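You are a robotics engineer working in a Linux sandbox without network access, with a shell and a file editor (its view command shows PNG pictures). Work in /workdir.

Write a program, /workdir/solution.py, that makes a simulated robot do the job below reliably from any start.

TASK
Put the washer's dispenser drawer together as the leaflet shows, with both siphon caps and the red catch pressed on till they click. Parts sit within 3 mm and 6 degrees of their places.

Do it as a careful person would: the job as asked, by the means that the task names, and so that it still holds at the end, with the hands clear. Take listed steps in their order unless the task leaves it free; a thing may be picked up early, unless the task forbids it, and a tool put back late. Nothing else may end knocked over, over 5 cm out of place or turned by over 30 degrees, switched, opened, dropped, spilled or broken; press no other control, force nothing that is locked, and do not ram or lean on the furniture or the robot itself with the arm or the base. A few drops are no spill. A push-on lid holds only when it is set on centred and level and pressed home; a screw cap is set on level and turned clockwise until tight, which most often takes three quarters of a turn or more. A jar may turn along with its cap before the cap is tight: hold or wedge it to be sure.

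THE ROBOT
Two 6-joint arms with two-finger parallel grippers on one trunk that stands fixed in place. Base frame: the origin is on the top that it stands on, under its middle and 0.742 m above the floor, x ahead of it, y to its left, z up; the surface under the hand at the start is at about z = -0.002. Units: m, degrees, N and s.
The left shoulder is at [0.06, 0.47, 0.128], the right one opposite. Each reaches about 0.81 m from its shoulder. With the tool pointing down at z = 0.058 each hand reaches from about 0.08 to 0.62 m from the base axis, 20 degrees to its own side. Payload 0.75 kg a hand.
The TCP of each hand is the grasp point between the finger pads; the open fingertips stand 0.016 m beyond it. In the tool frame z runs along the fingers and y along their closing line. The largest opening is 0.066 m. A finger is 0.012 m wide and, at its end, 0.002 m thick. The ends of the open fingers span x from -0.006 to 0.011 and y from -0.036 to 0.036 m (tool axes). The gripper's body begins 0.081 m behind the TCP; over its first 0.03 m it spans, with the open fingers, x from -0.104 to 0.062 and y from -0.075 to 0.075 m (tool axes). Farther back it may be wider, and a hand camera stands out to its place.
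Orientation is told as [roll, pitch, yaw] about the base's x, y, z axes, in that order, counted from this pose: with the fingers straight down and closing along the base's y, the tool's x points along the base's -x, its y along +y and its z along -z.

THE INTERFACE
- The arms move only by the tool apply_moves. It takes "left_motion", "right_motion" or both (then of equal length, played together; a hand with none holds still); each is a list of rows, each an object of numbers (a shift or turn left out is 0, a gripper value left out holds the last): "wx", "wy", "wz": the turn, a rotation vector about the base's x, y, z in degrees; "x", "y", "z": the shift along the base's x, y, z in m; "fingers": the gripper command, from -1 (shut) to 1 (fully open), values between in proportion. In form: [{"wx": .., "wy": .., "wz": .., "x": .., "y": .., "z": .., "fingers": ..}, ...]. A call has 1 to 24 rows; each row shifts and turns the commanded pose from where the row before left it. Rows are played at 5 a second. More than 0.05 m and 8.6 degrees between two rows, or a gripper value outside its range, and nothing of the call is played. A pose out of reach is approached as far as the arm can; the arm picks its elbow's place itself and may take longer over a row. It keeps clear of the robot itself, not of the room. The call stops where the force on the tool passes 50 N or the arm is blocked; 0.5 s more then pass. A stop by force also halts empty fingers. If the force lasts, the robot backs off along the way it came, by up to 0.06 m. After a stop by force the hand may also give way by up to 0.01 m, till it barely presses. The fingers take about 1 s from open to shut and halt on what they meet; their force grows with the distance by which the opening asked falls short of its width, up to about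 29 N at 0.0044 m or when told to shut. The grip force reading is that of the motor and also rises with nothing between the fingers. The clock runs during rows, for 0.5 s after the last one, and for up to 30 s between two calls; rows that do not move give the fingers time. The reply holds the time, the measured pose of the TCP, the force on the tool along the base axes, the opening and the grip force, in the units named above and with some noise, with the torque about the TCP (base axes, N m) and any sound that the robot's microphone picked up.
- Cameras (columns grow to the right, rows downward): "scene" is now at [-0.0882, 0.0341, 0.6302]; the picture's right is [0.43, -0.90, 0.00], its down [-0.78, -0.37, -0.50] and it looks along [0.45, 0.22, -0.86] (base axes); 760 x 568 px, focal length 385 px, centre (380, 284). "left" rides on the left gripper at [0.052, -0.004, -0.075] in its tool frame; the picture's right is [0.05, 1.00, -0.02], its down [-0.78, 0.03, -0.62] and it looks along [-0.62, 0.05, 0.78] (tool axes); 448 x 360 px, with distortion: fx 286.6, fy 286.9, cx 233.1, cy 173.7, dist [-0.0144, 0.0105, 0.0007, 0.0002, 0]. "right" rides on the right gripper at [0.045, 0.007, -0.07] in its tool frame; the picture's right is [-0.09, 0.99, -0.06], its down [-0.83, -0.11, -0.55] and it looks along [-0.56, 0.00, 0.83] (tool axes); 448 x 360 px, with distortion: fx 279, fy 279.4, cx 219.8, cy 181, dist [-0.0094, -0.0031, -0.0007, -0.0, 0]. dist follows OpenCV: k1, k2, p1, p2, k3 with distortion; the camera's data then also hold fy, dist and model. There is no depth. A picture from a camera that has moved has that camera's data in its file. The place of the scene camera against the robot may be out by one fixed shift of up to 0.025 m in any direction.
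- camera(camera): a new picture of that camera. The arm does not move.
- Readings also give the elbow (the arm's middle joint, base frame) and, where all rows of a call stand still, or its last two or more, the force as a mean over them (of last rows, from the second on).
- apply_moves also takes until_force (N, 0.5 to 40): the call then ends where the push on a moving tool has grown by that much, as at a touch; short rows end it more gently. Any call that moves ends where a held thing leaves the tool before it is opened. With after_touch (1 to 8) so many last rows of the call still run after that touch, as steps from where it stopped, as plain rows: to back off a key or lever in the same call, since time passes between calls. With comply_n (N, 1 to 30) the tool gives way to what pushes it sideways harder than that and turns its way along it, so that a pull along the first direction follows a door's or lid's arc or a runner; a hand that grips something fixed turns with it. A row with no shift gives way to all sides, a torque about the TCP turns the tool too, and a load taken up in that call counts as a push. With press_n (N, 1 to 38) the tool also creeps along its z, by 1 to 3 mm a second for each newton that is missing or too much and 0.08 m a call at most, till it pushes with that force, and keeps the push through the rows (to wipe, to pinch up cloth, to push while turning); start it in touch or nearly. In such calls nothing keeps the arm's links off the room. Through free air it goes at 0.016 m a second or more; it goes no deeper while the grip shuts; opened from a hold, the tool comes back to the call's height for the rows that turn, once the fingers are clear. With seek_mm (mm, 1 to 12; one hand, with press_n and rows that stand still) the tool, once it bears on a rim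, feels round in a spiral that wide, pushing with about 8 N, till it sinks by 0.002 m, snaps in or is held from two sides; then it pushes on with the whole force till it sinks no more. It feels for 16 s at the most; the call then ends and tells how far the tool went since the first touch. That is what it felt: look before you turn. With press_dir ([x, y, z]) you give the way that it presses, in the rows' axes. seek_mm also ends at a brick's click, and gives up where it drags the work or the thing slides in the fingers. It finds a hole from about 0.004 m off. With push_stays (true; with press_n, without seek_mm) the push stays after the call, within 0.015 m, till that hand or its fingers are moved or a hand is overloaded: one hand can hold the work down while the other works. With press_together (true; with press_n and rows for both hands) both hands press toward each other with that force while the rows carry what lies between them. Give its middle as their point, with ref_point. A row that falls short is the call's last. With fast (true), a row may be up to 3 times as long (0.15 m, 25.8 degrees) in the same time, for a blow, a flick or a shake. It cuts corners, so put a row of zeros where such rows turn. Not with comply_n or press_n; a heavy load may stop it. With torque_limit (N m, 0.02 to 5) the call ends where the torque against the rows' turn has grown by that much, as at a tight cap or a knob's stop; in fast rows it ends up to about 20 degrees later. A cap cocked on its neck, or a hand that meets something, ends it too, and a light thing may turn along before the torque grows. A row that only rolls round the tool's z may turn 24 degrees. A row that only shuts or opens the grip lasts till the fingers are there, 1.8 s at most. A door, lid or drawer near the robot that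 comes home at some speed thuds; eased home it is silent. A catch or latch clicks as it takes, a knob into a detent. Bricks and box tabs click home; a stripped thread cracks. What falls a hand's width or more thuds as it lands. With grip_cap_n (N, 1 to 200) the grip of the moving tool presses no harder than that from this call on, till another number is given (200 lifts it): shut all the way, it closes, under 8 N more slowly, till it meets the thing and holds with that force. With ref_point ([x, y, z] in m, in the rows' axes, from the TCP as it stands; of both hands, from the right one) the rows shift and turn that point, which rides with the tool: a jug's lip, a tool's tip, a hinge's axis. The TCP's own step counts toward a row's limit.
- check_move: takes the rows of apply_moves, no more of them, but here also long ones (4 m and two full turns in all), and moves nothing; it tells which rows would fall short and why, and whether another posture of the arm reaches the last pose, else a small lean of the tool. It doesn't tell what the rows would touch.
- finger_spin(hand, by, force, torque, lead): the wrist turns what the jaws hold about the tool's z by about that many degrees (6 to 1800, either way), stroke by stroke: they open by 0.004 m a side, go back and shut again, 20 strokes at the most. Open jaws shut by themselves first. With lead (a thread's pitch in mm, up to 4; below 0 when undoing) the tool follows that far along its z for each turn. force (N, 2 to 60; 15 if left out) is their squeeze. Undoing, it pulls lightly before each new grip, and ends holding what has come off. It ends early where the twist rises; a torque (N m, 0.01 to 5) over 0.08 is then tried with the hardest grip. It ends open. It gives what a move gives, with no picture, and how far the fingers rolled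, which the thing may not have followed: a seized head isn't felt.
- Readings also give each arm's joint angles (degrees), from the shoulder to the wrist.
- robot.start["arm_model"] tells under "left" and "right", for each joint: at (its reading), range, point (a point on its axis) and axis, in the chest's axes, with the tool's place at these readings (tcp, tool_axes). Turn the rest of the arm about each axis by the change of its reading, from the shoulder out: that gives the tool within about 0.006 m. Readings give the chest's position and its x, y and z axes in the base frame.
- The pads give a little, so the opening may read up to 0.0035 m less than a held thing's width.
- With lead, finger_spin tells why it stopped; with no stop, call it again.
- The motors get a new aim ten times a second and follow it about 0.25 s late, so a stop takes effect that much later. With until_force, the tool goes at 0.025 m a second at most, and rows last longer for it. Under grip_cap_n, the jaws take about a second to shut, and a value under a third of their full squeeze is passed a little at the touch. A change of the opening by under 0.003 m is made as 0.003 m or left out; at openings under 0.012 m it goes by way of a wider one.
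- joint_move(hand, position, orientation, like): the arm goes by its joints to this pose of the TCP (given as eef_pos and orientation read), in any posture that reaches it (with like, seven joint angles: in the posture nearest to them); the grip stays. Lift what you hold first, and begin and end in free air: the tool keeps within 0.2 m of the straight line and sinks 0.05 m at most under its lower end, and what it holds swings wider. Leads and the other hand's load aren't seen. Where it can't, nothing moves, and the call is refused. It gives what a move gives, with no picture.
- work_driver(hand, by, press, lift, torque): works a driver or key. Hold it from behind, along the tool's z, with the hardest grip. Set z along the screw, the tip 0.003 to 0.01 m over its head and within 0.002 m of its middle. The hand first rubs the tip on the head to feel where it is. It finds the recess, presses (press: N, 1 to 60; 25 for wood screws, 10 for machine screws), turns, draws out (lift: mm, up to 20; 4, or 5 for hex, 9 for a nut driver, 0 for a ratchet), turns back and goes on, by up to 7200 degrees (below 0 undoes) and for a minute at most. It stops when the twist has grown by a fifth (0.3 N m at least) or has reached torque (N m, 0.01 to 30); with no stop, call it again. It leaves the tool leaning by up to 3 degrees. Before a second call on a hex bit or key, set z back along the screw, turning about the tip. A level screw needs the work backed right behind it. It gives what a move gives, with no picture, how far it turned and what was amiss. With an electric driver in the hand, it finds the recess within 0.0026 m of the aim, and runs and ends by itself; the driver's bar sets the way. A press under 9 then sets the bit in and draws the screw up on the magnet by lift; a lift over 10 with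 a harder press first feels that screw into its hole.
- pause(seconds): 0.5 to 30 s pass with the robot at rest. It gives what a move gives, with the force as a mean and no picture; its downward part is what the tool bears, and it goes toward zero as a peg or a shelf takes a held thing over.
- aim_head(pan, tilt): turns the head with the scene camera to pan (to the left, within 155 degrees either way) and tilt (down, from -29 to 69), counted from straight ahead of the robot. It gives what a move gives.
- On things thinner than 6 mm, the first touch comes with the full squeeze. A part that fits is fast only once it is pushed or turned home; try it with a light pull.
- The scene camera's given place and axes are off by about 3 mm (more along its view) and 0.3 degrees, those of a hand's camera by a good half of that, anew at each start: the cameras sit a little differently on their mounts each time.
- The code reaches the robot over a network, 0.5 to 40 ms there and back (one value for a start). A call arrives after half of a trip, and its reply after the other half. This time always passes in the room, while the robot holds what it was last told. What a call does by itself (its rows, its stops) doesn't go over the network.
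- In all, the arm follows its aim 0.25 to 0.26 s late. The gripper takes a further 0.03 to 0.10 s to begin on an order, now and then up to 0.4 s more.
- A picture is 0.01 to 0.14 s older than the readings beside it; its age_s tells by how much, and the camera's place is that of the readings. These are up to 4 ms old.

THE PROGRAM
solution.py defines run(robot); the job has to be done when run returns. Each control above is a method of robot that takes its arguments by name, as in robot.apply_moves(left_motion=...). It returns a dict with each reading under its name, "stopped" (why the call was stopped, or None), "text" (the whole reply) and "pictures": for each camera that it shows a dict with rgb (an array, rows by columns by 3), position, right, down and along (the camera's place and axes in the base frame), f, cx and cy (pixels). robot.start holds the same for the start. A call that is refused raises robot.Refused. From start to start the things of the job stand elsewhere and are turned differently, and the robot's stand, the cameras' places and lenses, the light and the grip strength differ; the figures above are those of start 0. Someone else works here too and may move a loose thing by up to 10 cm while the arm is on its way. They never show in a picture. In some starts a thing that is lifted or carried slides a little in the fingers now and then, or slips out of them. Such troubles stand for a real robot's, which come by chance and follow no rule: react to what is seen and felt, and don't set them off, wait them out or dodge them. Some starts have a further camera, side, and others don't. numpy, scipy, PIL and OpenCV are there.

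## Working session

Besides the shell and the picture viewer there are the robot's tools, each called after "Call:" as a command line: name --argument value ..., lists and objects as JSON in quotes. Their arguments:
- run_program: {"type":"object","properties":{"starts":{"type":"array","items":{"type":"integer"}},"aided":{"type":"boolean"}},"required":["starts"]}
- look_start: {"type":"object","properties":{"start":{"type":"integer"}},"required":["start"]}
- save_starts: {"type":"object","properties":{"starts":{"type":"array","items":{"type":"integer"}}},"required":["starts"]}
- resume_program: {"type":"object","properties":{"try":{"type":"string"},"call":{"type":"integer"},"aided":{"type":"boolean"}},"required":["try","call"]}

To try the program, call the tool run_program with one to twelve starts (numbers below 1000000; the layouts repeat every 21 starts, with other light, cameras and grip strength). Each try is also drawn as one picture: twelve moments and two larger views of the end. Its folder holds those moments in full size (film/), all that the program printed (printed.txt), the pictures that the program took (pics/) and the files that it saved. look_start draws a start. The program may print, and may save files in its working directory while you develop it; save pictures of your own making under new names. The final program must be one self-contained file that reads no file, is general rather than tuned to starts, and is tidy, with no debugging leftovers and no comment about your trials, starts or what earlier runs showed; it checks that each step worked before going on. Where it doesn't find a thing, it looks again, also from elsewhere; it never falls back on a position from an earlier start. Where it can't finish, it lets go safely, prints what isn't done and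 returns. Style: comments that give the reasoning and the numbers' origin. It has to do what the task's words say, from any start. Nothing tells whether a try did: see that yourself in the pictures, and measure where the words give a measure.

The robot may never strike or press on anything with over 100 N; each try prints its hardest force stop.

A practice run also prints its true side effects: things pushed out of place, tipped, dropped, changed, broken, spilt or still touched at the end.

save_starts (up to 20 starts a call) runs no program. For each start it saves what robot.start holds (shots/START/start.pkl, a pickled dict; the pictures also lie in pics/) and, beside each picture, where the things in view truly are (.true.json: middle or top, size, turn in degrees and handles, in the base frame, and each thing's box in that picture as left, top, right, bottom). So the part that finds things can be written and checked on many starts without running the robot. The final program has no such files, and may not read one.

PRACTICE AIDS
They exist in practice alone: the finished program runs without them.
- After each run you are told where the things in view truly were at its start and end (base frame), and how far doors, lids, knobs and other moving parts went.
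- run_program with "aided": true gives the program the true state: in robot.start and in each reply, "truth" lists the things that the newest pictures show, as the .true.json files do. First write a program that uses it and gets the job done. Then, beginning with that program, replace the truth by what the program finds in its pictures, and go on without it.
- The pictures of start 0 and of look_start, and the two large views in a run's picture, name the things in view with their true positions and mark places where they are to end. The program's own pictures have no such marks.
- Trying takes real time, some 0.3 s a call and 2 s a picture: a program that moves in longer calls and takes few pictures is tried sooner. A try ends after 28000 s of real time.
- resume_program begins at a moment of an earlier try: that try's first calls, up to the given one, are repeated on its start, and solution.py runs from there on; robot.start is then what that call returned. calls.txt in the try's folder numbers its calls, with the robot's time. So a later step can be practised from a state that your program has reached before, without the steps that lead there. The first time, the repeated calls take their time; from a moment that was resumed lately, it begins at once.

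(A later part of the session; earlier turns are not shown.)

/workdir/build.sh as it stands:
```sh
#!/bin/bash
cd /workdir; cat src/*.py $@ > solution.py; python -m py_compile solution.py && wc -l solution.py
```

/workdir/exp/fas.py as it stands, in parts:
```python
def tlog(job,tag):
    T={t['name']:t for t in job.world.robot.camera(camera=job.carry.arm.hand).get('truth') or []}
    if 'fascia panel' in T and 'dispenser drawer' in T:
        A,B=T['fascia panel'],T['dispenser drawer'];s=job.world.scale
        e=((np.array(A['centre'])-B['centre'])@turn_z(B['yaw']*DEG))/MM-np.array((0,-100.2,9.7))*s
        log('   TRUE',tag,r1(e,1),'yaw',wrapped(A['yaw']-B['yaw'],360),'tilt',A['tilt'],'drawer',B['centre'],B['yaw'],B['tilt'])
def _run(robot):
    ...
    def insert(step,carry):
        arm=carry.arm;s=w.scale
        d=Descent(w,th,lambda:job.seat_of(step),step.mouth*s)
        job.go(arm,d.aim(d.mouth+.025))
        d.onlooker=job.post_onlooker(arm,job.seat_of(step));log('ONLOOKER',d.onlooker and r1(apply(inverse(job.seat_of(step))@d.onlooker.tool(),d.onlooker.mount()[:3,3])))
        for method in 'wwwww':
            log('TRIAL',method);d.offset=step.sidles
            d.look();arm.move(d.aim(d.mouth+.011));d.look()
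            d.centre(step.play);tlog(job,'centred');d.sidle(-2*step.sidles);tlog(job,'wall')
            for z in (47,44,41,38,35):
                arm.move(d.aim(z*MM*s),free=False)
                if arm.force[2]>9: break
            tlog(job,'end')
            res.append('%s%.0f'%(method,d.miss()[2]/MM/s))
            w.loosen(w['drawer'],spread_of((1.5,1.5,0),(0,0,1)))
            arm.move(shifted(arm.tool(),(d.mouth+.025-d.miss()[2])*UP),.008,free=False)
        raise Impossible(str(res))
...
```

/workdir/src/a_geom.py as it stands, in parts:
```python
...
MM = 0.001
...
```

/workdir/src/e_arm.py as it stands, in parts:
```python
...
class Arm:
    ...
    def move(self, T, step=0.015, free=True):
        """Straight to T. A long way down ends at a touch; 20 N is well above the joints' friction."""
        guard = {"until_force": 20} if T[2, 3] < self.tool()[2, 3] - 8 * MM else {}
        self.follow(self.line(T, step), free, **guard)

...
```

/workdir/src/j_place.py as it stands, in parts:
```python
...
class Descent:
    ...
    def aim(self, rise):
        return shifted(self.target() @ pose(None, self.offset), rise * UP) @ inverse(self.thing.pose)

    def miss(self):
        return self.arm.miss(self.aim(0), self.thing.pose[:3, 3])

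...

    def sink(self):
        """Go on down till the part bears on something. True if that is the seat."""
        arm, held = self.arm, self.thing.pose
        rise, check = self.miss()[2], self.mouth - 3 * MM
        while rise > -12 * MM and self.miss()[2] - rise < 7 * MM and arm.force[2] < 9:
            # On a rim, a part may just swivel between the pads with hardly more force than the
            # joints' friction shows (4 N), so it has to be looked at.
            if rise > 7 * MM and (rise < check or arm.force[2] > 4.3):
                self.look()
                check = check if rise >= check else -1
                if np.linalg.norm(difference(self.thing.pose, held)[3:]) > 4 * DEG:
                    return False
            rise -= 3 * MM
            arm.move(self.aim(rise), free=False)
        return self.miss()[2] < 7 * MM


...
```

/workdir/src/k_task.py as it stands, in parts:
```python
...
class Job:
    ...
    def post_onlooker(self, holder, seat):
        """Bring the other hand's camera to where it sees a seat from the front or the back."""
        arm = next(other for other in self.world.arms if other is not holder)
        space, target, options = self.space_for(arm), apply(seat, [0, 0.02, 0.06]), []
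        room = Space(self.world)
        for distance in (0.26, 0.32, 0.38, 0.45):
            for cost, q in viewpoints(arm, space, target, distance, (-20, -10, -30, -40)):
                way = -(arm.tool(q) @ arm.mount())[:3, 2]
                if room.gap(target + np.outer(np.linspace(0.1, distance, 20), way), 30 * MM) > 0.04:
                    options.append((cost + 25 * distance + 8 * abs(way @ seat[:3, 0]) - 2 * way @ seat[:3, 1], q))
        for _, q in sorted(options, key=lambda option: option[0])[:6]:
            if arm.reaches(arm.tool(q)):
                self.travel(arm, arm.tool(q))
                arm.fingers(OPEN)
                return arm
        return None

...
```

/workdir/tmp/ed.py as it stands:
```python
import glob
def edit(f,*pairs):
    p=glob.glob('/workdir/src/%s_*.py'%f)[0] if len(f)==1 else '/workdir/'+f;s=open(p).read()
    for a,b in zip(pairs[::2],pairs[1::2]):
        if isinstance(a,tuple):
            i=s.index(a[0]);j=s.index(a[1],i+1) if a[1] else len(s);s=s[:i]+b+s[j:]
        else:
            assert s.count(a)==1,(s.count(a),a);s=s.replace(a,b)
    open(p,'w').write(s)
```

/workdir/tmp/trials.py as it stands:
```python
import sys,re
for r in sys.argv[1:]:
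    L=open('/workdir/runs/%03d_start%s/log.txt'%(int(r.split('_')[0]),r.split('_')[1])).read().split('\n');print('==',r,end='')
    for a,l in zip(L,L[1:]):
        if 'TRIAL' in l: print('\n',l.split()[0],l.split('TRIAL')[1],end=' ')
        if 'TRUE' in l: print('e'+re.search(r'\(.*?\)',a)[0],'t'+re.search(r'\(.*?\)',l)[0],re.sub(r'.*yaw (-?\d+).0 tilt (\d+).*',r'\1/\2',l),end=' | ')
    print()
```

```bash
cd /workdir/tmp; export OMP_NUM_THREADS=1 OPENBLAS_NUM_THREADS=1; python - <<'E'
from ed import edit
edit('j','''    def sink(self):''','''    def wriggle(self):
        """Bear down lightly and, while that gains nothing, sway along the wall. True once past the rim."""
        sways = [1.5, 3, 1.5, 0, -1.5, -3, -4.5, -3, -1.5, 0, 1.5, 3, 4.5, 6]
        while sways and self.miss()[2] > self.mouth - 11 * MM:
            rise = self.miss()[2]
            self.arm.move(self.aim(rise - 2.5 * MM), free=False)
            if self.miss()[2] > rise - MM:
                self.offset[0] = sways.pop(0) * MM
        return bool(sways)

    def sink(self):''')
edit('k','8 * abs(way @ seat[:3, 0]) - 2','16 * (way @ seat[:3, 0]) ** 2 - 2')
edit('exp/fas.py',("            for z in (47","            tlog(job,'end')"),'''            n=NOW['call'];d.wriggle();n=NOW['call']-n
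''',"res.append('%s%.0f'%(method,d.miss()[2]/MM/s))","res.append('%.0f/%d'%(d.miss()[2]/MM/s,n))",
"for method in 'wwwww':","for method in (0,0,2,-2,0):","d.offset=step.sidles","d.offset=step.sidles+[method*MM,0,0]")
E
sed -i 's/self.offset\[0\] = sways.pop(0) \* MM/self.offset[0] += sways.pop(0) * 1.5 * MM/; s/sways = \[1.5, 3.*/sways = [1] * 2 + [-1] * 5 + [1] * 7/' ../src/j_place.py
cd ..; ./build.sh exp/dev.py exp/fas.py
```

```text
2209 solution.py
```

Call:
run_program --starts '[4,9,12]' --aided true

```text
start 4: the program ran to its end; ended at 239 s after 227 calls; force stops 0; side effects: dd front is still touched; picture: runs/017_start4/film.png
truly, at the start (base frame, m): dispenser drawer middle [0.405, 0.186, 0.018], turned -84.0 degrees; softener insert middle [0.247, 0.269, 0.013], turned -105.0 degrees; bleach insert middle [0.219, 0.059, 0.013], turned 81.0 degrees; liquid gate middle [0.388, 0.034, 0.022], turned 89.0 degrees; fascia panel middle [0.172, -0.089, 0.024], turned 25.0 degrees; softener siphon cap middle [0.265, 0.144, 0.001], turned -62.0 degrees; bleach siphon cap middle [0.156, 0.282, 0.001], turned 69.0 degrees; release catch middle [0.04, 0.192, 0.0], turned 72.0 degrees; slotted block middle [0.388, 0.034, 0.0], turned -91.0 degrees; dispenser drawer leaflet middle [0.63, 0.188, 0.123], turned -83.0 degrees; descaler sachets box middle [0.539, 0.696, 0.025], turned -46.0 degrees
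truly, at the end (base frame, m): dispenser drawer middle [0.407, 0.193, 0.018], turned -83.0 degrees; softener insert middle [0.247, 0.269, 0.013], turned -105.0 degrees; bleach insert middle [0.219, 0.059, 0.013], turned 81.0 degrees; liquid gate middle [0.388, 0.034, 0.022], turned 89.0 degrees; fascia panel middle [0.309, 0.182, 0.102], turned -83.0 degrees; softener siphon cap middle [0.265, 0.144, 0.001], turned -62.0 degrees; bleach siphon cap middle [0.156, 0.282, 0.001], turned 69.0 degrees; release catch middle [0.04, 0.192, 0.0], turned 72.0 degrees; slotted block middle [0.388, 0.034, 0.0], turned -91.0 degrees; dispenser drawer leaflet middle [0.63, 0.188, 0.123], turned -83.0 degrees
['36/11', '35/12', '34/13', '37/10', '35/15']
snaps 0 thuds 0
VERDICT 7

start 9: the program ran to its end; ended at 167 s after 152 calls; force stops 0; side effects: none; picture: runs/017_start9/film.png
truly, at the start (base frame, m): dispenser drawer middle [0.193, 0.163, 0.02], turned -29.0 degrees; softener insert middle [0.267, 0.457, 0.015], turned -49.0 degrees; bleach insert middle [0.414, 0.322, 0.015], turned 130.0 degrees; liquid gate middle [0.397, 0.002, 0.023], turned 86.0 degrees; fascia panel middle [0.253, -0.058, 0.026], turned 125.0 degrees; softener siphon cap middle [0.15, 0.334, 0.003], turned 82.0 degrees; bleach siphon cap middle [0.404, 0.16, 0.003], turned 159.0 degrees; release catch middle [0.392, 0.234, 0.001], turned 49.0 degrees; dispenser drawer leaflet middle [0.602, 0.319, 0.124], turned -79.0 degrees
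truly, at the end (base frame, m): dispenser drawer middle [0.193, 0.163, 0.02], turned -29.0 degrees; softener insert middle [0.267, 0.457, 0.015], turned -49.0 degrees; bleach insert middle [0.414, 0.322, 0.015], turned 130.0 degrees; liquid gate middle [0.397, 0.002, 0.023], turned 86.0 degrees; fascia panel middle [0.228, -0.165, 0.005], turned 122.0 degrees; softener siphon cap middle [0.15, 0.334, 0.003], turned 82.0 degrees; bleach siphon cap middle [0.404, 0.16, 0.003], turned 159.0 degrees; release catch middle [0.392, 0.234, 0.001], turned 49.0 degrees; slotted block middle [0.397, 0.002, 0.002], turned -94.0 degrees; dispenser drawer leaflet middle [0.602, 0.319, 0.124], turned -79.0 degrees
Trying again: stopped in row 11 (left hand): the held thing left the tool; the commanded pose is now the measured one
Trying again: no grip takes the fascia to its place
Trying again: no grip takes the fascia to its place
Trying again: no grip takes the fascia to its place
Trying again: no grip takes the fascia to its place
5 tries weren't enough
snaps 0 thuds 0
VERDICT 7

start 12: the program ran to its end; ended at 234 s after 225 calls; force stops 0; side effects: dd front is still touched; picture: runs/017_start12/film.png
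truly, at the start (base frame, m): dispenser drawer middle [0.386, 0.205, 0.021], turned -95.0 degrees; softener insert middle [0.217, -0.085, 0.016], turned 159.0 degrees; bleach insert middle [0.301, 0.382, 0.016], turned 142.0 degrees; liquid gate middle [0.233, 0.16, 0.025], turned 82.0 degrees; fascia panel middle [0.117, 0.015, 0.028], turned -94.0 degrees; softener siphon cap middle [0.304, -0.061, 0.003], turned -63.0 degrees; bleach siphon cap middle [0.335, 0.075, 0.003], turned 86.0 degrees; release catch middle [0.245, 0.283, 0.002], turned -130.0 degrees; slotted block middle [0.233, 0.16, 0.003], turned -98.0 degrees
truly, at the end (base frame, m): dispenser drawer middle [0.391, 0.21, 0.021], turned -100.0 degrees; softener insert middle [0.217, -0.085, 0.016], turned 159.0 degrees; bleach insert middle [0.301, 0.382, 0.016], turned 142.0 degrees; liquid gate middle [0.233, 0.16, 0.025], turned 82.0 degrees; fascia panel middle [0.289, 0.227, 0.106], turned -99.0 degrees; softener siphon cap middle [0.304, -0.061, 0.003], turned -63.0 degrees; bleach siphon cap middle [0.335, 0.075, 0.003], turned 86.0 degrees; release catch middle [0.245, 0.283, 0.002], turned -130.0 degrees; slotted block middle [0.233, 0.16, 0.003], turned -98.0 degrees; dispenser drawer leaflet middle [0.614, 0.121, 0.119], turned -94.0 degrees
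['37/6', '37/11', '37/11', '35/6', '37/12']
snaps 0 thuds 0
VERDICT 7
```

```bash
cd /workdir; python tmp/trials.py 17_4 17_9 17_12 | sed 's/-0\.0/0/g' | sed -E 's/ e\([^|]*\|//'
```

```text
== 17_4
 [57  0 e(0.3 1.1 49.4) t(2.8 -0.2 49.5) 0/1 | e(-2.5 1.7 34.6) t(0.8 0.0 34.5) 0/1 | 
 [82  0 e(0.3 2.2 49.0) t(2.9 0.8 48.5) 1/1 | e(-3.2 2.2 33.9) t(0.8 0.1 33.5) 1/1 | 
 [110  2 e(2.0 1.6 49.5) t(4.9 0.6 49.5) 1/1 | e(-3.7 1.5 32.9) t(0.8 0.1 32.5) 1/1 | 
 [137  -2 e(0.1 1.8 49.1) t(3.8 -0.2 49.5) 1/1 | e(-3.1 1.8 35.8) t(0.8 0.1 35.5) 1/1 | 
 [162  0 e(-0.3 1.7 49.7) t(3.8 -0.2 50.5) 1/1 | e(-4.1 1.7 33.9) t(1.7 -1.0 34.5) 1/1 | 
== 17_9
== 17_12
 [60  0 e(0.2 1.6 52.6) t(-1.0 0.1 52.0) -1/0 | e(0 2.5 38.1) t(0.8 0.1 38.0) 0/0 | 
 [83  0 e(-1.3 1.8 52.0) t(-1.3 0.9 51.0) 0/1 | e(-2.7 2.0 38.5) t(0.5 0.9 38.0) 0/0 | 
 [108  2 e(1.7 1.0 52.3) t(2.6 0.1 51.0) -1/1 | e(-1.6 1.7 38.3) t(0.5 -0.4 38.0) 1/1 | 
 [142  -2 e(-2.6 1.5 52.2) t(-1.6 0.3 52.0) -1/0 | e(-2.2 1.4 36.5) t(-1.6 0.3 36.0) -1/0 | 
 [162  0 e(-0.4 1.4 51.9) t(1.0 1.4 52.0) 0/1 | e(-3.9 1.8 38.6) t(-0.2 0.9 38.0) 1/1 | 
```

```bash
cd /workdir && ls src exp tmp | head -100 && wc -l src/* && cat src/k_task.py
```

```text
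exp:
body.py
dev.py
fas.py
fingers.py
joints.py
survey0.py
views.py

src:
a_geom.py
b_shape.py
c_models.py
d_picture.py
e_arm.py
f_view.py
g_world.py
h_space.py
i_plan.py
j_place.py
k_task.py

tmp:
a.png
b.png
ba0.py
body.py
bodyfit.py
c_cap.png
c_catch.png
c_drawer.png
c_gate.png
c_insert.png
c_panel.png
calib.py
cls.py
col.py
crop.py
det.py
dry.py
e1.py
ed.py
errs.py
fake.py
fakephys.py
fing.py
fits_cap.pkl
fits_catch.pkl
fits_drawer.pkl
fits_gate.pkl
fits_insert.pkl
fits_panel.pkl
fk.py
inhand.py
j2.py
j3.py
leaf.py
lg.sh
lib.py
mont.py
none.py
o1.txt
o2.txt
onl.py
onl2.py
ov.py
ov0.png
ov1.png
ov2.png
ov3.png
ov4.png
plans.py
plot.py
refine.py
replay.py
retrack.py
sag.py
sag2.py
servo.py
servo2.py
show.py
snap.py
steps.py
sum.sh
t1.py
t2.py
tr.py
trials.py
tries.py
truth.py
   181 src/a_geom.py
   121 src/b_shape.py
   109 src/c_models.py
   204 src/d_picture.py
   182 src/e_arm.py
   112 src/f_view.py
   331 src/g_world.py
   130 src/h_space.py
   213 src/i_plan.py
    82 src/j_place.py
   430 src/k_task.py
  2095 total


# ----------------------------------------------------------------------------------------
# The job
# ----------------------------------------------------------------------------------------

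# Points of the table whose pictures together cover what each hand reaches.
SURVEY = {"left": [(0.33, 0.5), (0.36, 0.3), (0.38, 0.1), (0.18, 0.08), (0.1, 0.26)],
          "right": [(0.33, -0.3), (0.38, -0.08), (0.25, 0.1), (0.12, -0.17)]}
FARTHER = [(0.2, -0.33), (0.05, -0.12), (0.05, 0.14), (0.2, 0.35), (0.2, 0.62), (0.38, -0.5)]


class Job:
    def __init__(self, robot):
        self.world = World(robot)
        self.parked = set()
        self.done = []          # the steps that are finished
        self.sought = set()     # things that a whole search hasn't found
        self.carry = None       # how the part in hand is held, and where it goes
        self.home = None        # where the drawer stood when it was found
        self.snaps = 0          # how many snaps had been heard when the part was picked up
        self.presses = 0        # how often the fingertips have pressed it since
        self.jammed = False     # whether it wouldn't go in as it is held now

    # Moving about

    def clear_for(self, arm):
        for other in self.world.arms:
            if other is not arm:
                self.park(other)

    def go(self, arm, T):
        self.clear_for(arm)
        self.travel(arm, T)

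    def park(self, arm):
        if arm not in self.parked:
            self.travel(arm, pose(FINGERS_DOWN, arm.chain.shoulder + [0.22, 0, 0.12]))
            self.parked.add(arm)

    def space_for(self, arm):
        world, space = self.world, Space(self.world)
        for other in world.arms:
            if other is not arm and other not in self.parked:
                space.add_arm(other, [world.corners(thing) for thing in world.things if thing.holder is other])
        return space

    def travel(self, arm, T):
        """Rise clear, cross over, and come down on T."""
        self.parked.discard(arm)
        space, points, load = self.space_for(arm), hand_points(arm, arm.width), self.world.held_by(arm)
        if load:
            points = np.vstack([points, apply(load.pose, load.model.shape.points * self.world.scale)])

        def clear_over(U):
            for _ in range(8):
                higher = shifted(U, 0.015 * UP)
                if space.gap(apply(U, points), 16 * MM) > 22 * MM or arm.strain(arm.joints_for(higher)) == math.inf:
                    break
                U = higher
            return U

        start, end = clear_over(arm.tool()), clear_over(T)
        if arm.joints_for(end) is None:
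            raise Trouble("a pose is out of reach")
        if start[2, 3] > arm.tool()[2, 3]:
            arm.move(start)
        arm.follow(route(arm, arm.joints_for(end), space, points, 0.025 if load else 0.035))
        if end is not T:
            arm.move(T)

    # Finding things

    def view_of(self, target, distance, tilts=(20, 10, 0, -10), arms=None, dislike=lambda way: 0):
        """Take a picture of a point. `dislike` is a cost on the direction that it is seen from."""
        world, space = self.world, Space(self.world)
        options = [(cost + dislike(-(arm.tool(q) @ arm.mount())[:3, 2]) + (arm in self.parked)
                    + 3 * bool(world.held_by(arm)), arm, q)
                   for arm in arms or world.arms for cost, q in viewpoints(arm, space, target, distance, tilts)]
        for _, arm, q in sorted(options, key=lambda option: option[0])[:6]:
            self.clear_for(arm)
            if arm.reaches(arm.tool(q)):
                self.go(arm, arm.tool(q))
                if arm.width < 0.06 and not world.held_by(arm):
                    arm.fingers(OPEN)
                return world.look(arm)
        return None

    def post_onlooker(self, holder, seat):
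        """Bring the other hand's camera to where it sees a seat from the front or the back."""
        arm = next(other for other in self.world.arms if other is not holder)
        space, target, options = self.space_for(arm), apply(seat, [0, 0.02, 0.06]), []
        room = Space(self.world)
        for distance in (0.26, 0.32, 0.38, 0.45):
            for cost, q in viewpoints(arm, space, target, distance, (-20, -10, -30, -40)):
                way = -(arm.tool(q) @ arm.mount())[:3, 2]
                if room.gap(target + np.outer(np.linspace(0.1, distance, 20), way), 30 * MM) > 0.04:
                    options.append((cost + 25 * distance + 16 * (way @ seat[:3, 0]) ** 2 - 2 * way @ seat[:3, 1], q))
        for _, q in sorted(options, key=lambda option: option[0])[:6]:
            if arm.reaches(arm.tool(q)):
                self.travel(arm, arm.tool(q))
                arm.fingers(OPEN)
                return arm
        return None

    def survey(self):
        world, views = self.world, []
        for arm in world.arms:
            for place in SURVEY[arm.hand]:
                view = self.view_of(np.r_[place, 0], 0.38, arms=[arm])
                if view and not any(earlier.arm is arm for earlier in views):
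                    for width in (0.02, 0.04, OPEN):
                        arm.fingers(width)
                        world.find_fingers(arm, world.picture(arm), arm.width)
                views += [view] * bool(view)
        for thing in world.things:
            self.identify(thing, views)
        world.bare[:] = False
        for view in views:
            world.note_bare(view)
        return True

    def identify(self, thing, views):
        """Look for a thing in these pictures: at its seat, on its stand, or on the table."""
        world = self.world
        for step in STEPS:
            if step.name == thing.name and thing.handled and world[step.ground].pose is not None:
                seats = [pose(None, step.seat * world.scale + rise * MM * UP) for rise in (0, 5)]
                world.find_on(thing, world[step.ground], seats, spread_of((1.5, 1.5, 3), 3), views)
        if thing.pose is None and thing.model is GATE and world["block"].pose is not None:
            # It stands in the block's slot or on the ledge beside that.
            places = [pose(None, np.array([x, y, 5]) * MM * world.scale)
                      for x in (-10, 0, 10) for y in (-17, 0, 17)]
            world.find_on(thing, world["block"], places, spread_of((4, 4, 0.5), 3), views)
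        if thing.pose is None:
            world.find(thing, views)

    def locate(self, thing):
        """Make sure of a thing's place and of which way round it is; search if it isn't there."""
        if thing.pose is not None and (thing.checked or self.inspect(thing)):
            return True
        places = [np.r_[place, 0] for place in FARTHER + SURVEY["left"] + SURVEY["right"]]
        if thing.last_seen is not None:
            near = np.r_[thing.last_seen[:2], 0]
            places = [near] + sorted(places, key=lambda place: np.linalg.norm(place - near))
        # A second search looks from nearer and lower down.
        distance, tilts = (0.27, (0, 15, -10, 30)) if thing in self.sought else (0.33, (20, 35, 5, -10))
        for place in places:
            view = self.view_of(place, distance, tilts)
            if view:
                self.world.note_bare(view)
                self.identify(thing, [view])
                if thing.pose is not None and self.inspect(thing):
                    return True
        return False

    def take_stock(self, step):
        """Know where everything is, since the rest has to be steered round as well."""
        world = self.world
        for thing in world.things:
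            if thing.holder and thing.holder.width < 0.3 * self.carry.grip.width:
                world.lose(thing)
            fitted = next((other for other in self.done if other.name == thing.name), None)
            needed = thing.name in ("drawer", step.name)
            if fitted and thing.pose is None:
                world.put(thing, self.seat_of(fitted), spread_of(1, 1), on=world[fitted.ground])
            if fitted or thing.holder or thing in self.sought and not needed:
                continue
            if needed or thing.doubted or thing.pose is None:
                thing.checked &= not thing.doubted
                if self.locate(thing):
                    thing.doubted = False
                    self.sought.discard(thing)
                elif thing in self.sought:
                    raise Impossible("the %s can't be found" % thing.name)
                else:
                    self.sought.add(thing)
                    raise Trouble("the %s hasn't been found yet" % thing.name)
        if self.home is None or not DRAWER.alike(self.home, world["drawer"].pose, 0.05, 30 * DEG):
            self.home = world["drawer"].pose

    def inspect(self, thing):
        """Close pictures from different sides, till they agree with the estimate and tell its ends."""
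        world, shape, ways = self.world, thing.model.shape, []
        distance = 0.12 + 0.6 * np.linalg.norm(shape.high - shape.low)
        for _ in range(4):
            in_doubt = thing.model.two_ended and thing.on is None and thing.lead < 1
            # The catch's ends differ in their faces, the fascia's sides likewise.
            telling = thing.pose[:3, 2 if thing.model is CATCH else 1] * in_doubt

            def dislike(way):
                return sum(4 * max(way @ other, 0) ** 4 for other in ways) - 6 * min(abs(way @ telling), 0.7)

            view = self.view_of(world.middle(thing), distance, (15, 0, 30, -15), dislike=dislike)
            if view is None or thing.pose is None:
                break
            ways.append(-view.camera()[:3, 2])
            thing.checked |= thing in view.fits and view.fits[thing].support > 0.65
            if thing.checked and (thing.lead >= 1 or not in_doubt):
                break
        if not thing.checked:
            world.lose(thing)
        return thing.checked

    def watch(self, arm, thing):
        """A picture in which this thing, if in view, has to be where it is thought to be."""
        if thing in self.world.look(arm).missed:
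            thing.doubted = True
            raise Trouble("the %s isn't where it was" % thing.name)

    # Handling them

    def seat_of(self, step):
        return self.world[step.ground].pose @ pose(None, step.seat * self.world.scale)

    def at_seat(self, step, mm, degrees):
        thing = self.world[step.name]
        return thing.on is self.world[step.ground] \
            and thing.model.alike(thing.pose, self.seat_of(step), mm * MM, degrees * DEG)

    def snapped(self):
        return sum(arm.snaps for arm in self.world.arms) > self.snaps

    def choose(self, step):
        """The next carry whose ends the robot agrees to reach."""
        world, thing, seat = self.world, self.world[step.name], self.seat_of(step)
        planner = Planner(world, step)
        for _ in range(10):
            if thing.holder:
                carry = planner.plan(seat, self.carry.grip.as_held(thing.pose), not self.jammed) \
                    or planner.plan(seat, self.carry.grip)
            else:
                carry = planner.plan(seat)
            if carry is None:
                break
            ends = [carry.goal if carry.is_stop else seat @ carry.goal]
            ends += [] if thing.holder else [thing.pose @ carry.twin]
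            self.clear_for(carry.arm)
            if all(carry.arm.reaches(T @ carry.grip.tool(world.scale)) for T in ends):
                return carry
        thing.doubted = thing.holder is None
        raise Trouble("no grip takes the %s to its place" % step.name)

    def grasp(self, thing, carry):
        """Close the jaws on a thing, looking at it twice on the way in."""
        world, arm, planned = self.world, carry.arm, thing.pose
        opening = carry.grip.opening(world.scale, PICK_SPARE)

        def aim(back):
            if not thing.model.alike(thing.pose, planned, 12 * MM, 12 * DEG):
                raise Trouble("the %s lies otherwise than planned" % thing.name)
            return backed_off(thing.pose @ carry.twin @ carry.grip.tool(world.scale), back)

        self.go(arm, aim(0.045))
        arm.fingers(opening)
        self.watch(arm, thing)
        arm.move(aim(0.025))
        self.watch(arm, thing)
        for back in (0.016, 0.008, 0.003, 0):
            arm.move(aim(back), free=back > 0)
        arm.fingers(0)
        width = carry.grip.width * world.scale
        if not max(width - 4.5 * MM, 0.3 * width) < arm.width < width + 2.5 * MM:
            arm.fingers(opening)
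            arm.move(backed_off(arm.tool(), 0.04), free=False)
            thing.doubted = True
            raise Trouble("the grip on the %s missed" % thing.name)

    def pick(self, thing, carry):
        world, arm = self.world, carry.arm
        self.grasp(thing, carry)
        # The jaws centre the part and square it to themselves; the other errors stay.
        wanted, pinched = inverse(carry.grip.tool(world.scale)), pose(None, carry.grip.point * world.scale)
        off = difference(inverse(arm.tool()) @ thing.pose @ carry.twin @ pinched, wanted @ pinched)
        held = nudged(pose(None, PAD), off * [1, 0, 1, 0, 1, 0]) @ shifted(wanted, -PAD)
        about = lever(held[:3, 3] - PAD)
        world.put(thing, held, about @ spread_of((1.2, 0.7, 1.2), (1.5, 2.5, 1.5)) @ about.T, holder=arm)
        thing.handled, self.jammed = True, False
        self.snaps, self.presses = sum(each.snaps for each in world.arms), 0
        arm.move(shifted(arm.tool(), 0.035 * UP), 0.008, free=False)
        world.look(arm)

    def release(self, carry):
        arm = carry.arm
        arm.push(arm.tool(), 0)  # a tool that still pushed would lunge when it lets go
        arm.fingers(carry.grip.opening(self.world.scale, DROP_SPARE))
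        arm.move(shifted(arm.tool(), 0.03 * UP), 0.008, free=False)
        self.world.look(arm)

    def slide_drawer(self, carry):
        world, drawer, arm = self.world, self.world["drawer"], carry.arm
        self.grasp(drawer, carry)
        before = arm.tool()
        try:
            arm.move(carry.goal @ inverse(drawer.pose) @ before, 0.004, free=False)
        finally:
            for thing in world.load_of(drawer):
                thing.pose = arm.tool() @ inverse(before) @ thing.pose
            world.loosen(drawer, spread_of(3, (1, 1, 3)))
            drawer.checked = False
            self.release(carry)

    def set_down(self, thing, carry):
        world = self.world
        descent = Descent(world, thing, lambda: carry.goal, 0)
        self.go(carry.arm, descent.aim(0.025))
        world.look(carry.arm)
        carry.arm.move(descent.aim(6 * MM))
        if not descent.sink():
            world.bare &= np.linalg.norm(MAP_XY - world.middle(thing)[:2], axis=2) > 0.03
            raise Trouble("something is in the way under the %s" % thing.name)
        world.put(thing, carry.arm.tool() @ thing.pose, spread_of((3, 3, 1), (1.5, 1.5, 4)))
        self.release(carry)

    def insert(self, step, carry):
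        world, thing, arm, drawer = self.world, self.world[step.name], carry.arm, self.world["drawer"]
        descent = Descent(world, thing, lambda: self.seat_of(step) @ carry.goal, step.mouth * world.scale)
        self.go(arm, descent.aim(descent.mouth + 0.025))
        # Where the pictures err by more than the play, a millimetre to one side finds the way in.
        for offset in [(0, 0)] * 3 + [(0, 0.8), (0, -0.8), (1, 0), (-1, 0), (0, 1.6), (0, -1.6)]:
            descent.offset = np.r_[offset, 0] * MM
            self.watch(arm, drawer)
            if np.linalg.norm(difference(inverse(thing.pose), carry.grip.tool(world.scale))[3:]) > 15 * DEG:
                raise Trouble("the %s has swivelled in the fingers" % step.name)
            arm.move(descent.aim(descent.mouth + 0.011))
            self.watch(arm, drawer)
            descent.centre(step.play)
            arrived = descent.sink() or self.snapped()
            world.loosen(drawer, spread_of((1, 1, 0), (0, 0, 0.5)))
            if arrived:
                break
            arm.move(shifted(arm.tool(), (descent.mouth + 0.02 - descent.miss()[2]) * UP), 0.008, free=False)
        else:
            self.jammed = True
            raise Trouble("the %s doesn't go in" % step.name)
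        if step.clicks and not self.snapped():
            bear_down(arm, 15)  # with more, the part would slide between the pads
        world.put(thing, arm.tool() @ thing.pose, spread_of((1.5, 1.5, 2.5), 2), on=world[step.ground])
        self.release(carry)

    def press(self, step):
        """Push a part home with the shut fingertips."""
        world, thing = self.world, self.world[step.name]
        planner, options = Planner(world, step), []

        def aim(rotation, tip, rise):
            top = apply(thing.pose, [0, 0, thing.model.shape.high[2] * world.scale])
            return pose(rotation, top + rise * UP - rotation @ tip)

        for arm, yaw, (lean, cost) in itertools.product(world.arms, range(0, 360, 15), FROM_ABOVE):
            way = turn_z(yaw * DEG) @ FINGERS_DOWN @ turn_y(lean * DEG), np.array([4.5 - 5 * np.sign(lean), 0, 16.5]) * MM
            cost += planner.cost(arm, [aim(*way, 0), aim(*way, 0.025)], 0) + 2 * (arm in self.parked)
            if cost < math.inf:
                options.append((cost + 0.3 * np.abs(arm.joints_for(aim(*way, 0)) - arm.q).max(), arm, way))
        self.presses += 1
        if not options:
            raise Trouble("no hand gets at the %s" % step.name)
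        _, arm, way = min(options, key=lambda option: option[0])
        self.go(arm, aim(*way, 0.025))
        self.watch(arm, world["drawer"])
        arm.fingers(0)
        for rise in (12, 7, 3, 0):
            arm.move(aim(*way, rise * MM), free=rise > 0)
        bear_down(arm, 40)  # push fits take up to 28 N, and friction hides some
        arm.move(aim(*way, 0.025), free=False)
        arm.fingers(0.05)
        world.loosen(thing, spread_of((0.5, 0.5, 3), 1))
        world.look(arm)

    def advance(self, step):
        """Do the next thing that this step needs. True once there is nothing left to do."""
        world, thing = self.world, self.world[step.name]
        if step.clicks and thing.on is world[step.ground] and self.snapped():
            return True
        self.take_stock(step)
        if self.at_seat(step, 3, 6) and (not step.clicks or self.presses >= 2):
            return True
        if step.clicks and self.at_seat(step, 9, 12) and self.presses < 2:
            self.press(step)
            return False
        slide = None if thing.holder else plan_slide(world, step, self.seat_of(step), self.home)
        if slide:
            self.slide_drawer(slide)
            return False
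        self.carry = self.choose(step)
        if not thing.holder:
            self.pick(thing, self.carry)
        if self.carry.is_stop:
            self.set_down(thing, self.carry)
        else:
            self.insert(step, self.carry)
        return False

    def finish(self):
        """Put down whatever is still in a hand, and take both hands away."""
        for step in STEPS:
            thing = self.world[step.name]
            if thing.holder and thing.holder.width > 0.3 * self.carry.grip.width:
                carry = Planner(self.world, step).plan_set_down(self.carry.grip)
                if carry:
                    self.set_down(thing, carry)
        for arm in self.world.arms:
            self.park(arm)
        return True


def persist(action, tries):
    """Repeat an action until it reports that it is finished."""
    for _ in range(tries):
        try:
            if action():
                return
        except Trouble as trouble:
            print("Trying again:", trouble)
    raise Impossible("%d tries weren't enough" % tries)


def run(robot):
    job = Job(robot)
    try:
        persist(job.survey, 3)
        for step in STEPS:
            persist(functools.partial(job.advance, step), 10)
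            job.done.append(step)
    except Impossible as reason:
        print("Not fitted (%s): %s" % (reason, ", ".join(step.name for step in STEPS if step not in job.done)))
    try:
        persist(job.finish, 3)
    except Impossible:
        print("The hands couldn't be taken clear.")
```

```bash
cd /workdir && cat src/j_place.py && cat exp/fas.py && cat exp/dev.py && cat build.sh
```

```text
# ----------------------------------------------------------------------------------------
# Lowering a part into its seat
# ----------------------------------------------------------------------------------------

class Descent:
    """Takes a held part down to the pose target(), whose rim it meets `mouth` above that."""

    def __init__(self, world, thing, target, mouth):
        self.world, self.thing, self.arm = world, thing, thing.holder
        self.target, self.mouth = target, mouth
        self.offset = np.zeros(3)
        self.onlooker = None  # the other arm, if its camera watches from the side

    def look(self):
        if self.onlooker is None:
            return self.world.look(self.arm)
        self.world.look(self.arm, without=self.thing)
        return self.world.look(self.onlooker)

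    def aim(self, rise):
        return shifted(self.target() @ pose(None, self.offset), rise * UP) @ inverse(self.thing.pose)

    def miss(self):
        return self.arm.miss(self.aim(0), self.thing.pose[:3, 3])

    def centre(self, play):
        """Come down to just over the rim. Joints that keep moving one way stick least, so the
        sideways corrections are made on the way down, and from higher up again if need be."""
        rise, lowest = self.miss()[2], self.mouth + 2.5 * MM
        for _ in range(16):
            centred = np.linalg.norm((self.miss() - rise * UP) @ self.target()[:3, :3] / play) < 1
            if rise > lowest:
                rise = max(rise - (4 if centred else 2) * MM, lowest)
            elif centred:
                return
            else:
                rise += 4 * MM
            self.arm.move(self.aim(rise))

    def sidle(self, way):
        """Shift sideways, up against a wall."""
        for free in (True, False):
            self.offset = self.offset + way / 2
            self.arm.move(self.aim(self.mouth + 2.5 * MM), free=free)

    def wriggle(self):
        """Bear down lightly and, while that gains nothing, sway along the wall. True once past the rim."""
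        sways = [1] * 2 + [-1] * 5 + [1] * 7
        while sways and self.miss()[2] > self.mouth - 11 * MM:
            rise = self.miss()[2]
            self.arm.move(self.aim(rise - 2.5 * MM), free=False)
            if self.miss()[2] > rise - MM:
                self.offset[0] += sways.pop(0) * 1.5 * MM
        return bool(sways)

    def sink(self):
        """Go on down till the part bears on something. True if that is the seat."""
        arm, held = self.arm, self.thing.pose
        rise, check = self.miss()[2], self.mouth - 3 * MM
        while rise > -12 * MM and self.miss()[2] - rise < 7 * MM and arm.force[2] < 9:
            # On a rim, a part may just swivel between the pads with hardly more force than the
            # joints' friction shows (4 N), so it has to be looked at.
            if rise > 7 * MM and (rise < check or arm.force[2] > 4.3):
                self.look()
                check = check if rise >= check else -1
                if np.linalg.norm(difference(self.thing.pose, held)[3:]) > 4 * DEG:
                    return False
            rise -= 3 * MM
            arm.move(self.aim(rise), free=False)
        return self.miss()[2] < 7 * MM


def bear_down(arm, limit):
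    """Push harder and harder from where the tool is, till something snaps in or at `limit` N."""
    snaps, T = arm.snaps, arm.tool()
    for force in range(4, limit + 24, 4):
        arm.push(T, force)
        if arm.snaps > snaps or arm.force[2] > limit:
            break
    arm.push(arm.tool(), 0)

def tlog(job,tag):
    T={t['name']:t for t in job.world.robot.camera(camera=job.carry.arm.hand).get('truth') or []}
    if 'fascia panel' in T and 'dispenser drawer' in T:
        A,B=T['fascia panel'],T['dispenser drawer'];s=job.world.scale
        e=((np.array(A['centre'])-B['centre'])@turn_z(B['yaw']*DEG))/MM-np.array((0,-100.2,9.7))*s
        log('   TRUE',tag,r1(e,1),'yaw',wrapped(A['yaw']-B['yaw'],360),'tilt',A['tilt'],'drawer',B['centre'],B['yaw'],B['tilt'])
def _run(robot):
    job=Job(robot);job.survey();step=STEPS[-1];w=job.world;th=w['fascia'];res=[]
    def insert(step,carry):
        arm=carry.arm;s=w.scale
        d=Descent(w,th,lambda:job.seat_of(step),step.mouth*s)
        job.go(arm,d.aim(d.mouth+.025))
        d.onlooker=job.post_onlooker(arm,job.seat_of(step));log('ONLOOKER',d.onlooker and r1(apply(inverse(job.seat_of(step))@d.onlooker.tool(),d.onlooker.mount()[:3,3])))
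        for method in (0,0,2,-2,0):
            log('TRIAL',method);d.offset=step.sidles+[method*MM,0,0]
            d.look();arm.move(d.aim(d.mouth+.011));d.look()
            d.centre(step.play);tlog(job,'centred');d.sidle(-2*step.sidles);tlog(job,'wall')
            n=NOW['call'];d.wriggle();n=NOW['call']-n
            tlog(job,'end')
            res.append('%.0f/%d'%(d.miss()[2]/MM/s,n))
            w.loosen(w['drawer'],spread_of((1.5,1.5,0),(0,0,1)))
            arm.move(shifted(arm.tool(),(d.mouth+.025-d.miss()[2])*UP),.008,free=False)
        raise Impossible(str(res))
    job.insert=insert;job.sought=set(w.things[2:])
    try: persist(functools.partial(job.advance,step),5)
    except Impossible as e: print(e)

import pickle,time,traceback
LOGF=None;NOW=dict(call=0,t=0,truth=None);REC=[];CHK=[];TRUE={}
def log(*a): LOGF.write('[%d %.0fs] '%(NOW['call'],NOW['t'])+' '.join(map(str,a))+'\n');LOGF.flush()
def r1(v,k=1e3): return '('+' '.join('%.1f'%(x*k) for x in np.ravel(v))+')'
def short(n): return {'softener insert':'sI','bleach insert':'bI','softener cap':'sC','bleach cap':'bC'}.get(n,n)
class Spy:
    def __init__(s,r): s.r=r;s.start=r.start;s.Refused=r.Refused
    def apply_moves(s,**k):
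        NOW['call']+=1;r=s.r.apply_moves(**k);NOW['t']=r['t'];h=[x[:-7] for x in k if x.endswith('_motion')][0]
        REC.append(('move',k,{a:b for a,b in r.items() if a!='pictures'}))
        extra=[l for l in r['text'].split('\n') if l and not l.startswith(('t:','left_','right_','chest','head ','left joints','right joints'))]
        if r['stopped'] or extra: log('  TEXT',r['stopped'],extra)
        return r
    def check_move(s,**k):
        r=s.r.check_move(**k);CHK.append(r['text'])
        if 'short' in r['text']: log('  CHECK',r['text'][:130])
        return r
    def camera(s,**k):
        NOW['call']+=1;r=s.r.camera(**k);NOW['truth']=r.get('truth');TRUE.update({t['name']:t for t in r.get('truth') or []});d=dict(r['pictures'][k['camera']]);d['rgb']=cv2.imencode('.png',d['rgb'])[1]
        REC.append(('camera',k,d,r.get('truth')));return r
def wrap(cls,name,before=None,after=None):
    f=getattr(cls,name)
    def g(*a,**k):
        if before: before(*a,**k)
        r=f(*a,**k)
        if after: after(r,*a,**k)
        return r
    setattr(cls,name,g)
def overlay(w,v,name):
    z=2;im=cv2.resize(v.picture.rgb[:,:,::-1],None,fx=z,fy=z,interpolation=cv2.INTER_CUBIC)
    for th in w.things:
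        if th.pose is None: continue
        G=w.expect(v,th)[0];o=Outline(v.picture,th.model,w.scale,G,w.in_front(v,th,G))
        for q in o.uv: cv2.circle(im,tuple((((q+.5)*z-.5)*16).round().astype(int).tolist()),16,(255,0,255) if th in v.fits else (0,255,255),-1,cv2.LINE_AA,4)
    cv2.imwrite(name,im)
def after_look(v,w,arm,**k):
    v.call=NOW['call'];log('  look',arm.hand[0],' '.join('%s %.2f/%d/%.0f'%(short(t.name),f.support,f.evidence,f.surprise) for t,f in v.fits.items()),'MISSED %s'%[t.name for t in v.missed] if v.missed else '')
    if w.placed(): overlay(w,v,'v%03d.jpg'%NOW['call'])
SNAP={}
def before_look(w,arm,**k):
    SNAP[NOW['call']+1]=dict(hand=arm.hand,arms=[(a.errors.copy(),a.q.copy(),a.width) for a in w.arms],scale=w.scale,table=w.table,cov=w.cov.copy(),things=[(t.pose,t.holder and t.holder.hand,t.on and t.on.name,t.lead) for t in w.things])
wrap(World,'look',before_look,after_look)
wrap(World,'lose',lambda w,t:t.pose is not None and log('  lose',t.name))
CTX={}
def after_play(r,a,rows,**k):
    c=CTX.get('f')
    if c:
        try: log('    ',c(a),'F',r1(a.force,1),'w %.1f'%(a.width*1e3))
        except Exception: pass
wrap(Arm,'_play',after=after_play)
def rel(A,B):
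    D=inverse(B)@A;return r1(D[:3,3])+r1(turn_vector(D[:3,:3]),1/DEG)
def b_pick(j,th,c):
    arm,g,tw=c[:3]
    log('PICK',th.name,arm.hand,'lean %.0f'%(math.atan2(g.rotation[2,0],-g.rotation[2,2])/DEG),'at',r1(j.world.middle(th)),'lead %.1f'%th.lead,'s %.3f table %.1f'%(j.world.scale,j.world.table*1e3),'expect w %.1f'%(g.width*j.world.scale*1e3))
    CTX['f']=lambda a:'in hand '+rel(inverse(th.pose),g.tool(j.world.scale)) if th.holder else rel(a.tool(),th.pose@tw@g.tool(j.world.scale));CTX['g']=g
def b_lower(d,w,th,seat,mouth):
    log('LOWER',th.name,'to',r1(seat()[:3,3]),'mouth %.1f'%(mouth*1e3));CTX['f']=lambda a:rel(a.tool()@th.pose,seat())+' hand'+rel(inverse(th.pose),CTX['g'].tool(w.scale))
def b_press(j,st,*a):
    log('PRESS',st.name);th=j.world[st.name];CTX['f']=lambda a:r1(apply(inverse(j.seat_of(st))@a.tool(),[.0045,0,.0165])-[0,0,th.model.shape.high[2]*j.world.scale])
def b_adv(j,st):
    CTX['f']=None;th=j.world[st.name]
    log('STEP',st.name,rel(th.pose,j.seat_of(st)) if th.pose is not None and th.on is j.world[st.ground] else '')
wrap(Job,'grasp',b_pick);wrap(Descent,'__init__',b_lower);wrap(Descent,'sink',lambda d:log('sink'),lambda r,d:log('SUNK',r,r1(d.miss())));wrap(Job,'press',b_press);wrap(Job,'advance',b_adv)
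wrap(Job,'release',lambda *a:CTX.update(f=None));wrap(Job,'inspect',lambda j,t:log('INSPECT',t.name,'%.1f'%t.lead))
wrap(Trouble,'__init__',lambda s,m:log('TROUBLE',m))
wrap(Job,'identify',after=lambda r,j,t,v:log('found',t.name,None if t.pose is None else r1(j.world.middle(t))+' up %.2f lead %.1f n %d'%(t.pose[2,2],t.lead,sum(t in x.fits for x in v))))
def verdict(robot):
    for c in('left','right','scene'): TRUE.update({t['name']:t for t in robot.camera(camera=c).get('truth') or []})
    if 'dispenser drawer' not in TRUE: return
    D=TRUE['dispenser drawer'];s=sum(D['size'])/.371;o=[];C=lambda t:np.array(t.get('centre',t.get('middle')))
    for n,p,f in(('liquid gate',(-28.5,23.5,2),180),('release catch',(34,75.5,14),180),('bleach insert',(34,30.5,-1),90),('softener insert',(34,-41.5,-1),180),('bleach siphon cap',(34,30.5,11.5),1),('softener siphon cap',(34,-41.5,11.5),1),('fascia panel',(0,-100.2,9.7),360)):
        t=TRUE.get(n)
        if not t: o.append(n+' ?');continue
        e=(C(t)-C(D))@turn_z(D['yaw']*DEG)/MM-np.array(p)*s;a=wrapped(t['yaw']-D['yaw'],f);log('END',n,r1(e,1),'%.0f'%a,t.get('tilt'))
        if np.linalg.norm(e)>2.6 or abs(a)>4 or (t.get('tilt') or 0)>4: o.append(n+r1(e,1)+'%.0f tilt %s'%(a,t.get('tilt')))
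    print('VERDICT',len(o) if len(o)>3 else o or 'ok')
_run=run
def run(robot):
    global LOGF
    LOGF=open('log.txt','w');NOW.update(call=0,t=0);REC.clear();CHK.clear();TRUE.clear();SNAP.clear();t=time.process_time()
    try: _run(Spy(robot))
    except Exception: print(traceback.format_exc()[-700:]);log(traceback.format_exc())
    print('snaps',sum('snap' in e[2]['text'] for e in REC if e[0]=='move'),'thuds',sum('thud' in e[2]['text'] for e in REC if e[0]=='move'))
    if 'truth' in robot.start: verdict(robot)
    log('END cpu %.0f'%(time.process_time()-t));SNAP['chk']=CHK;pickle.dump((robot.start,REC,SNAP),open('rec.pkl','wb'))
#!/bin/bash
cd /workdir; cat src/*.py $@ > solution.py; python -m py_compile solution.py && wc -l solution.py
```

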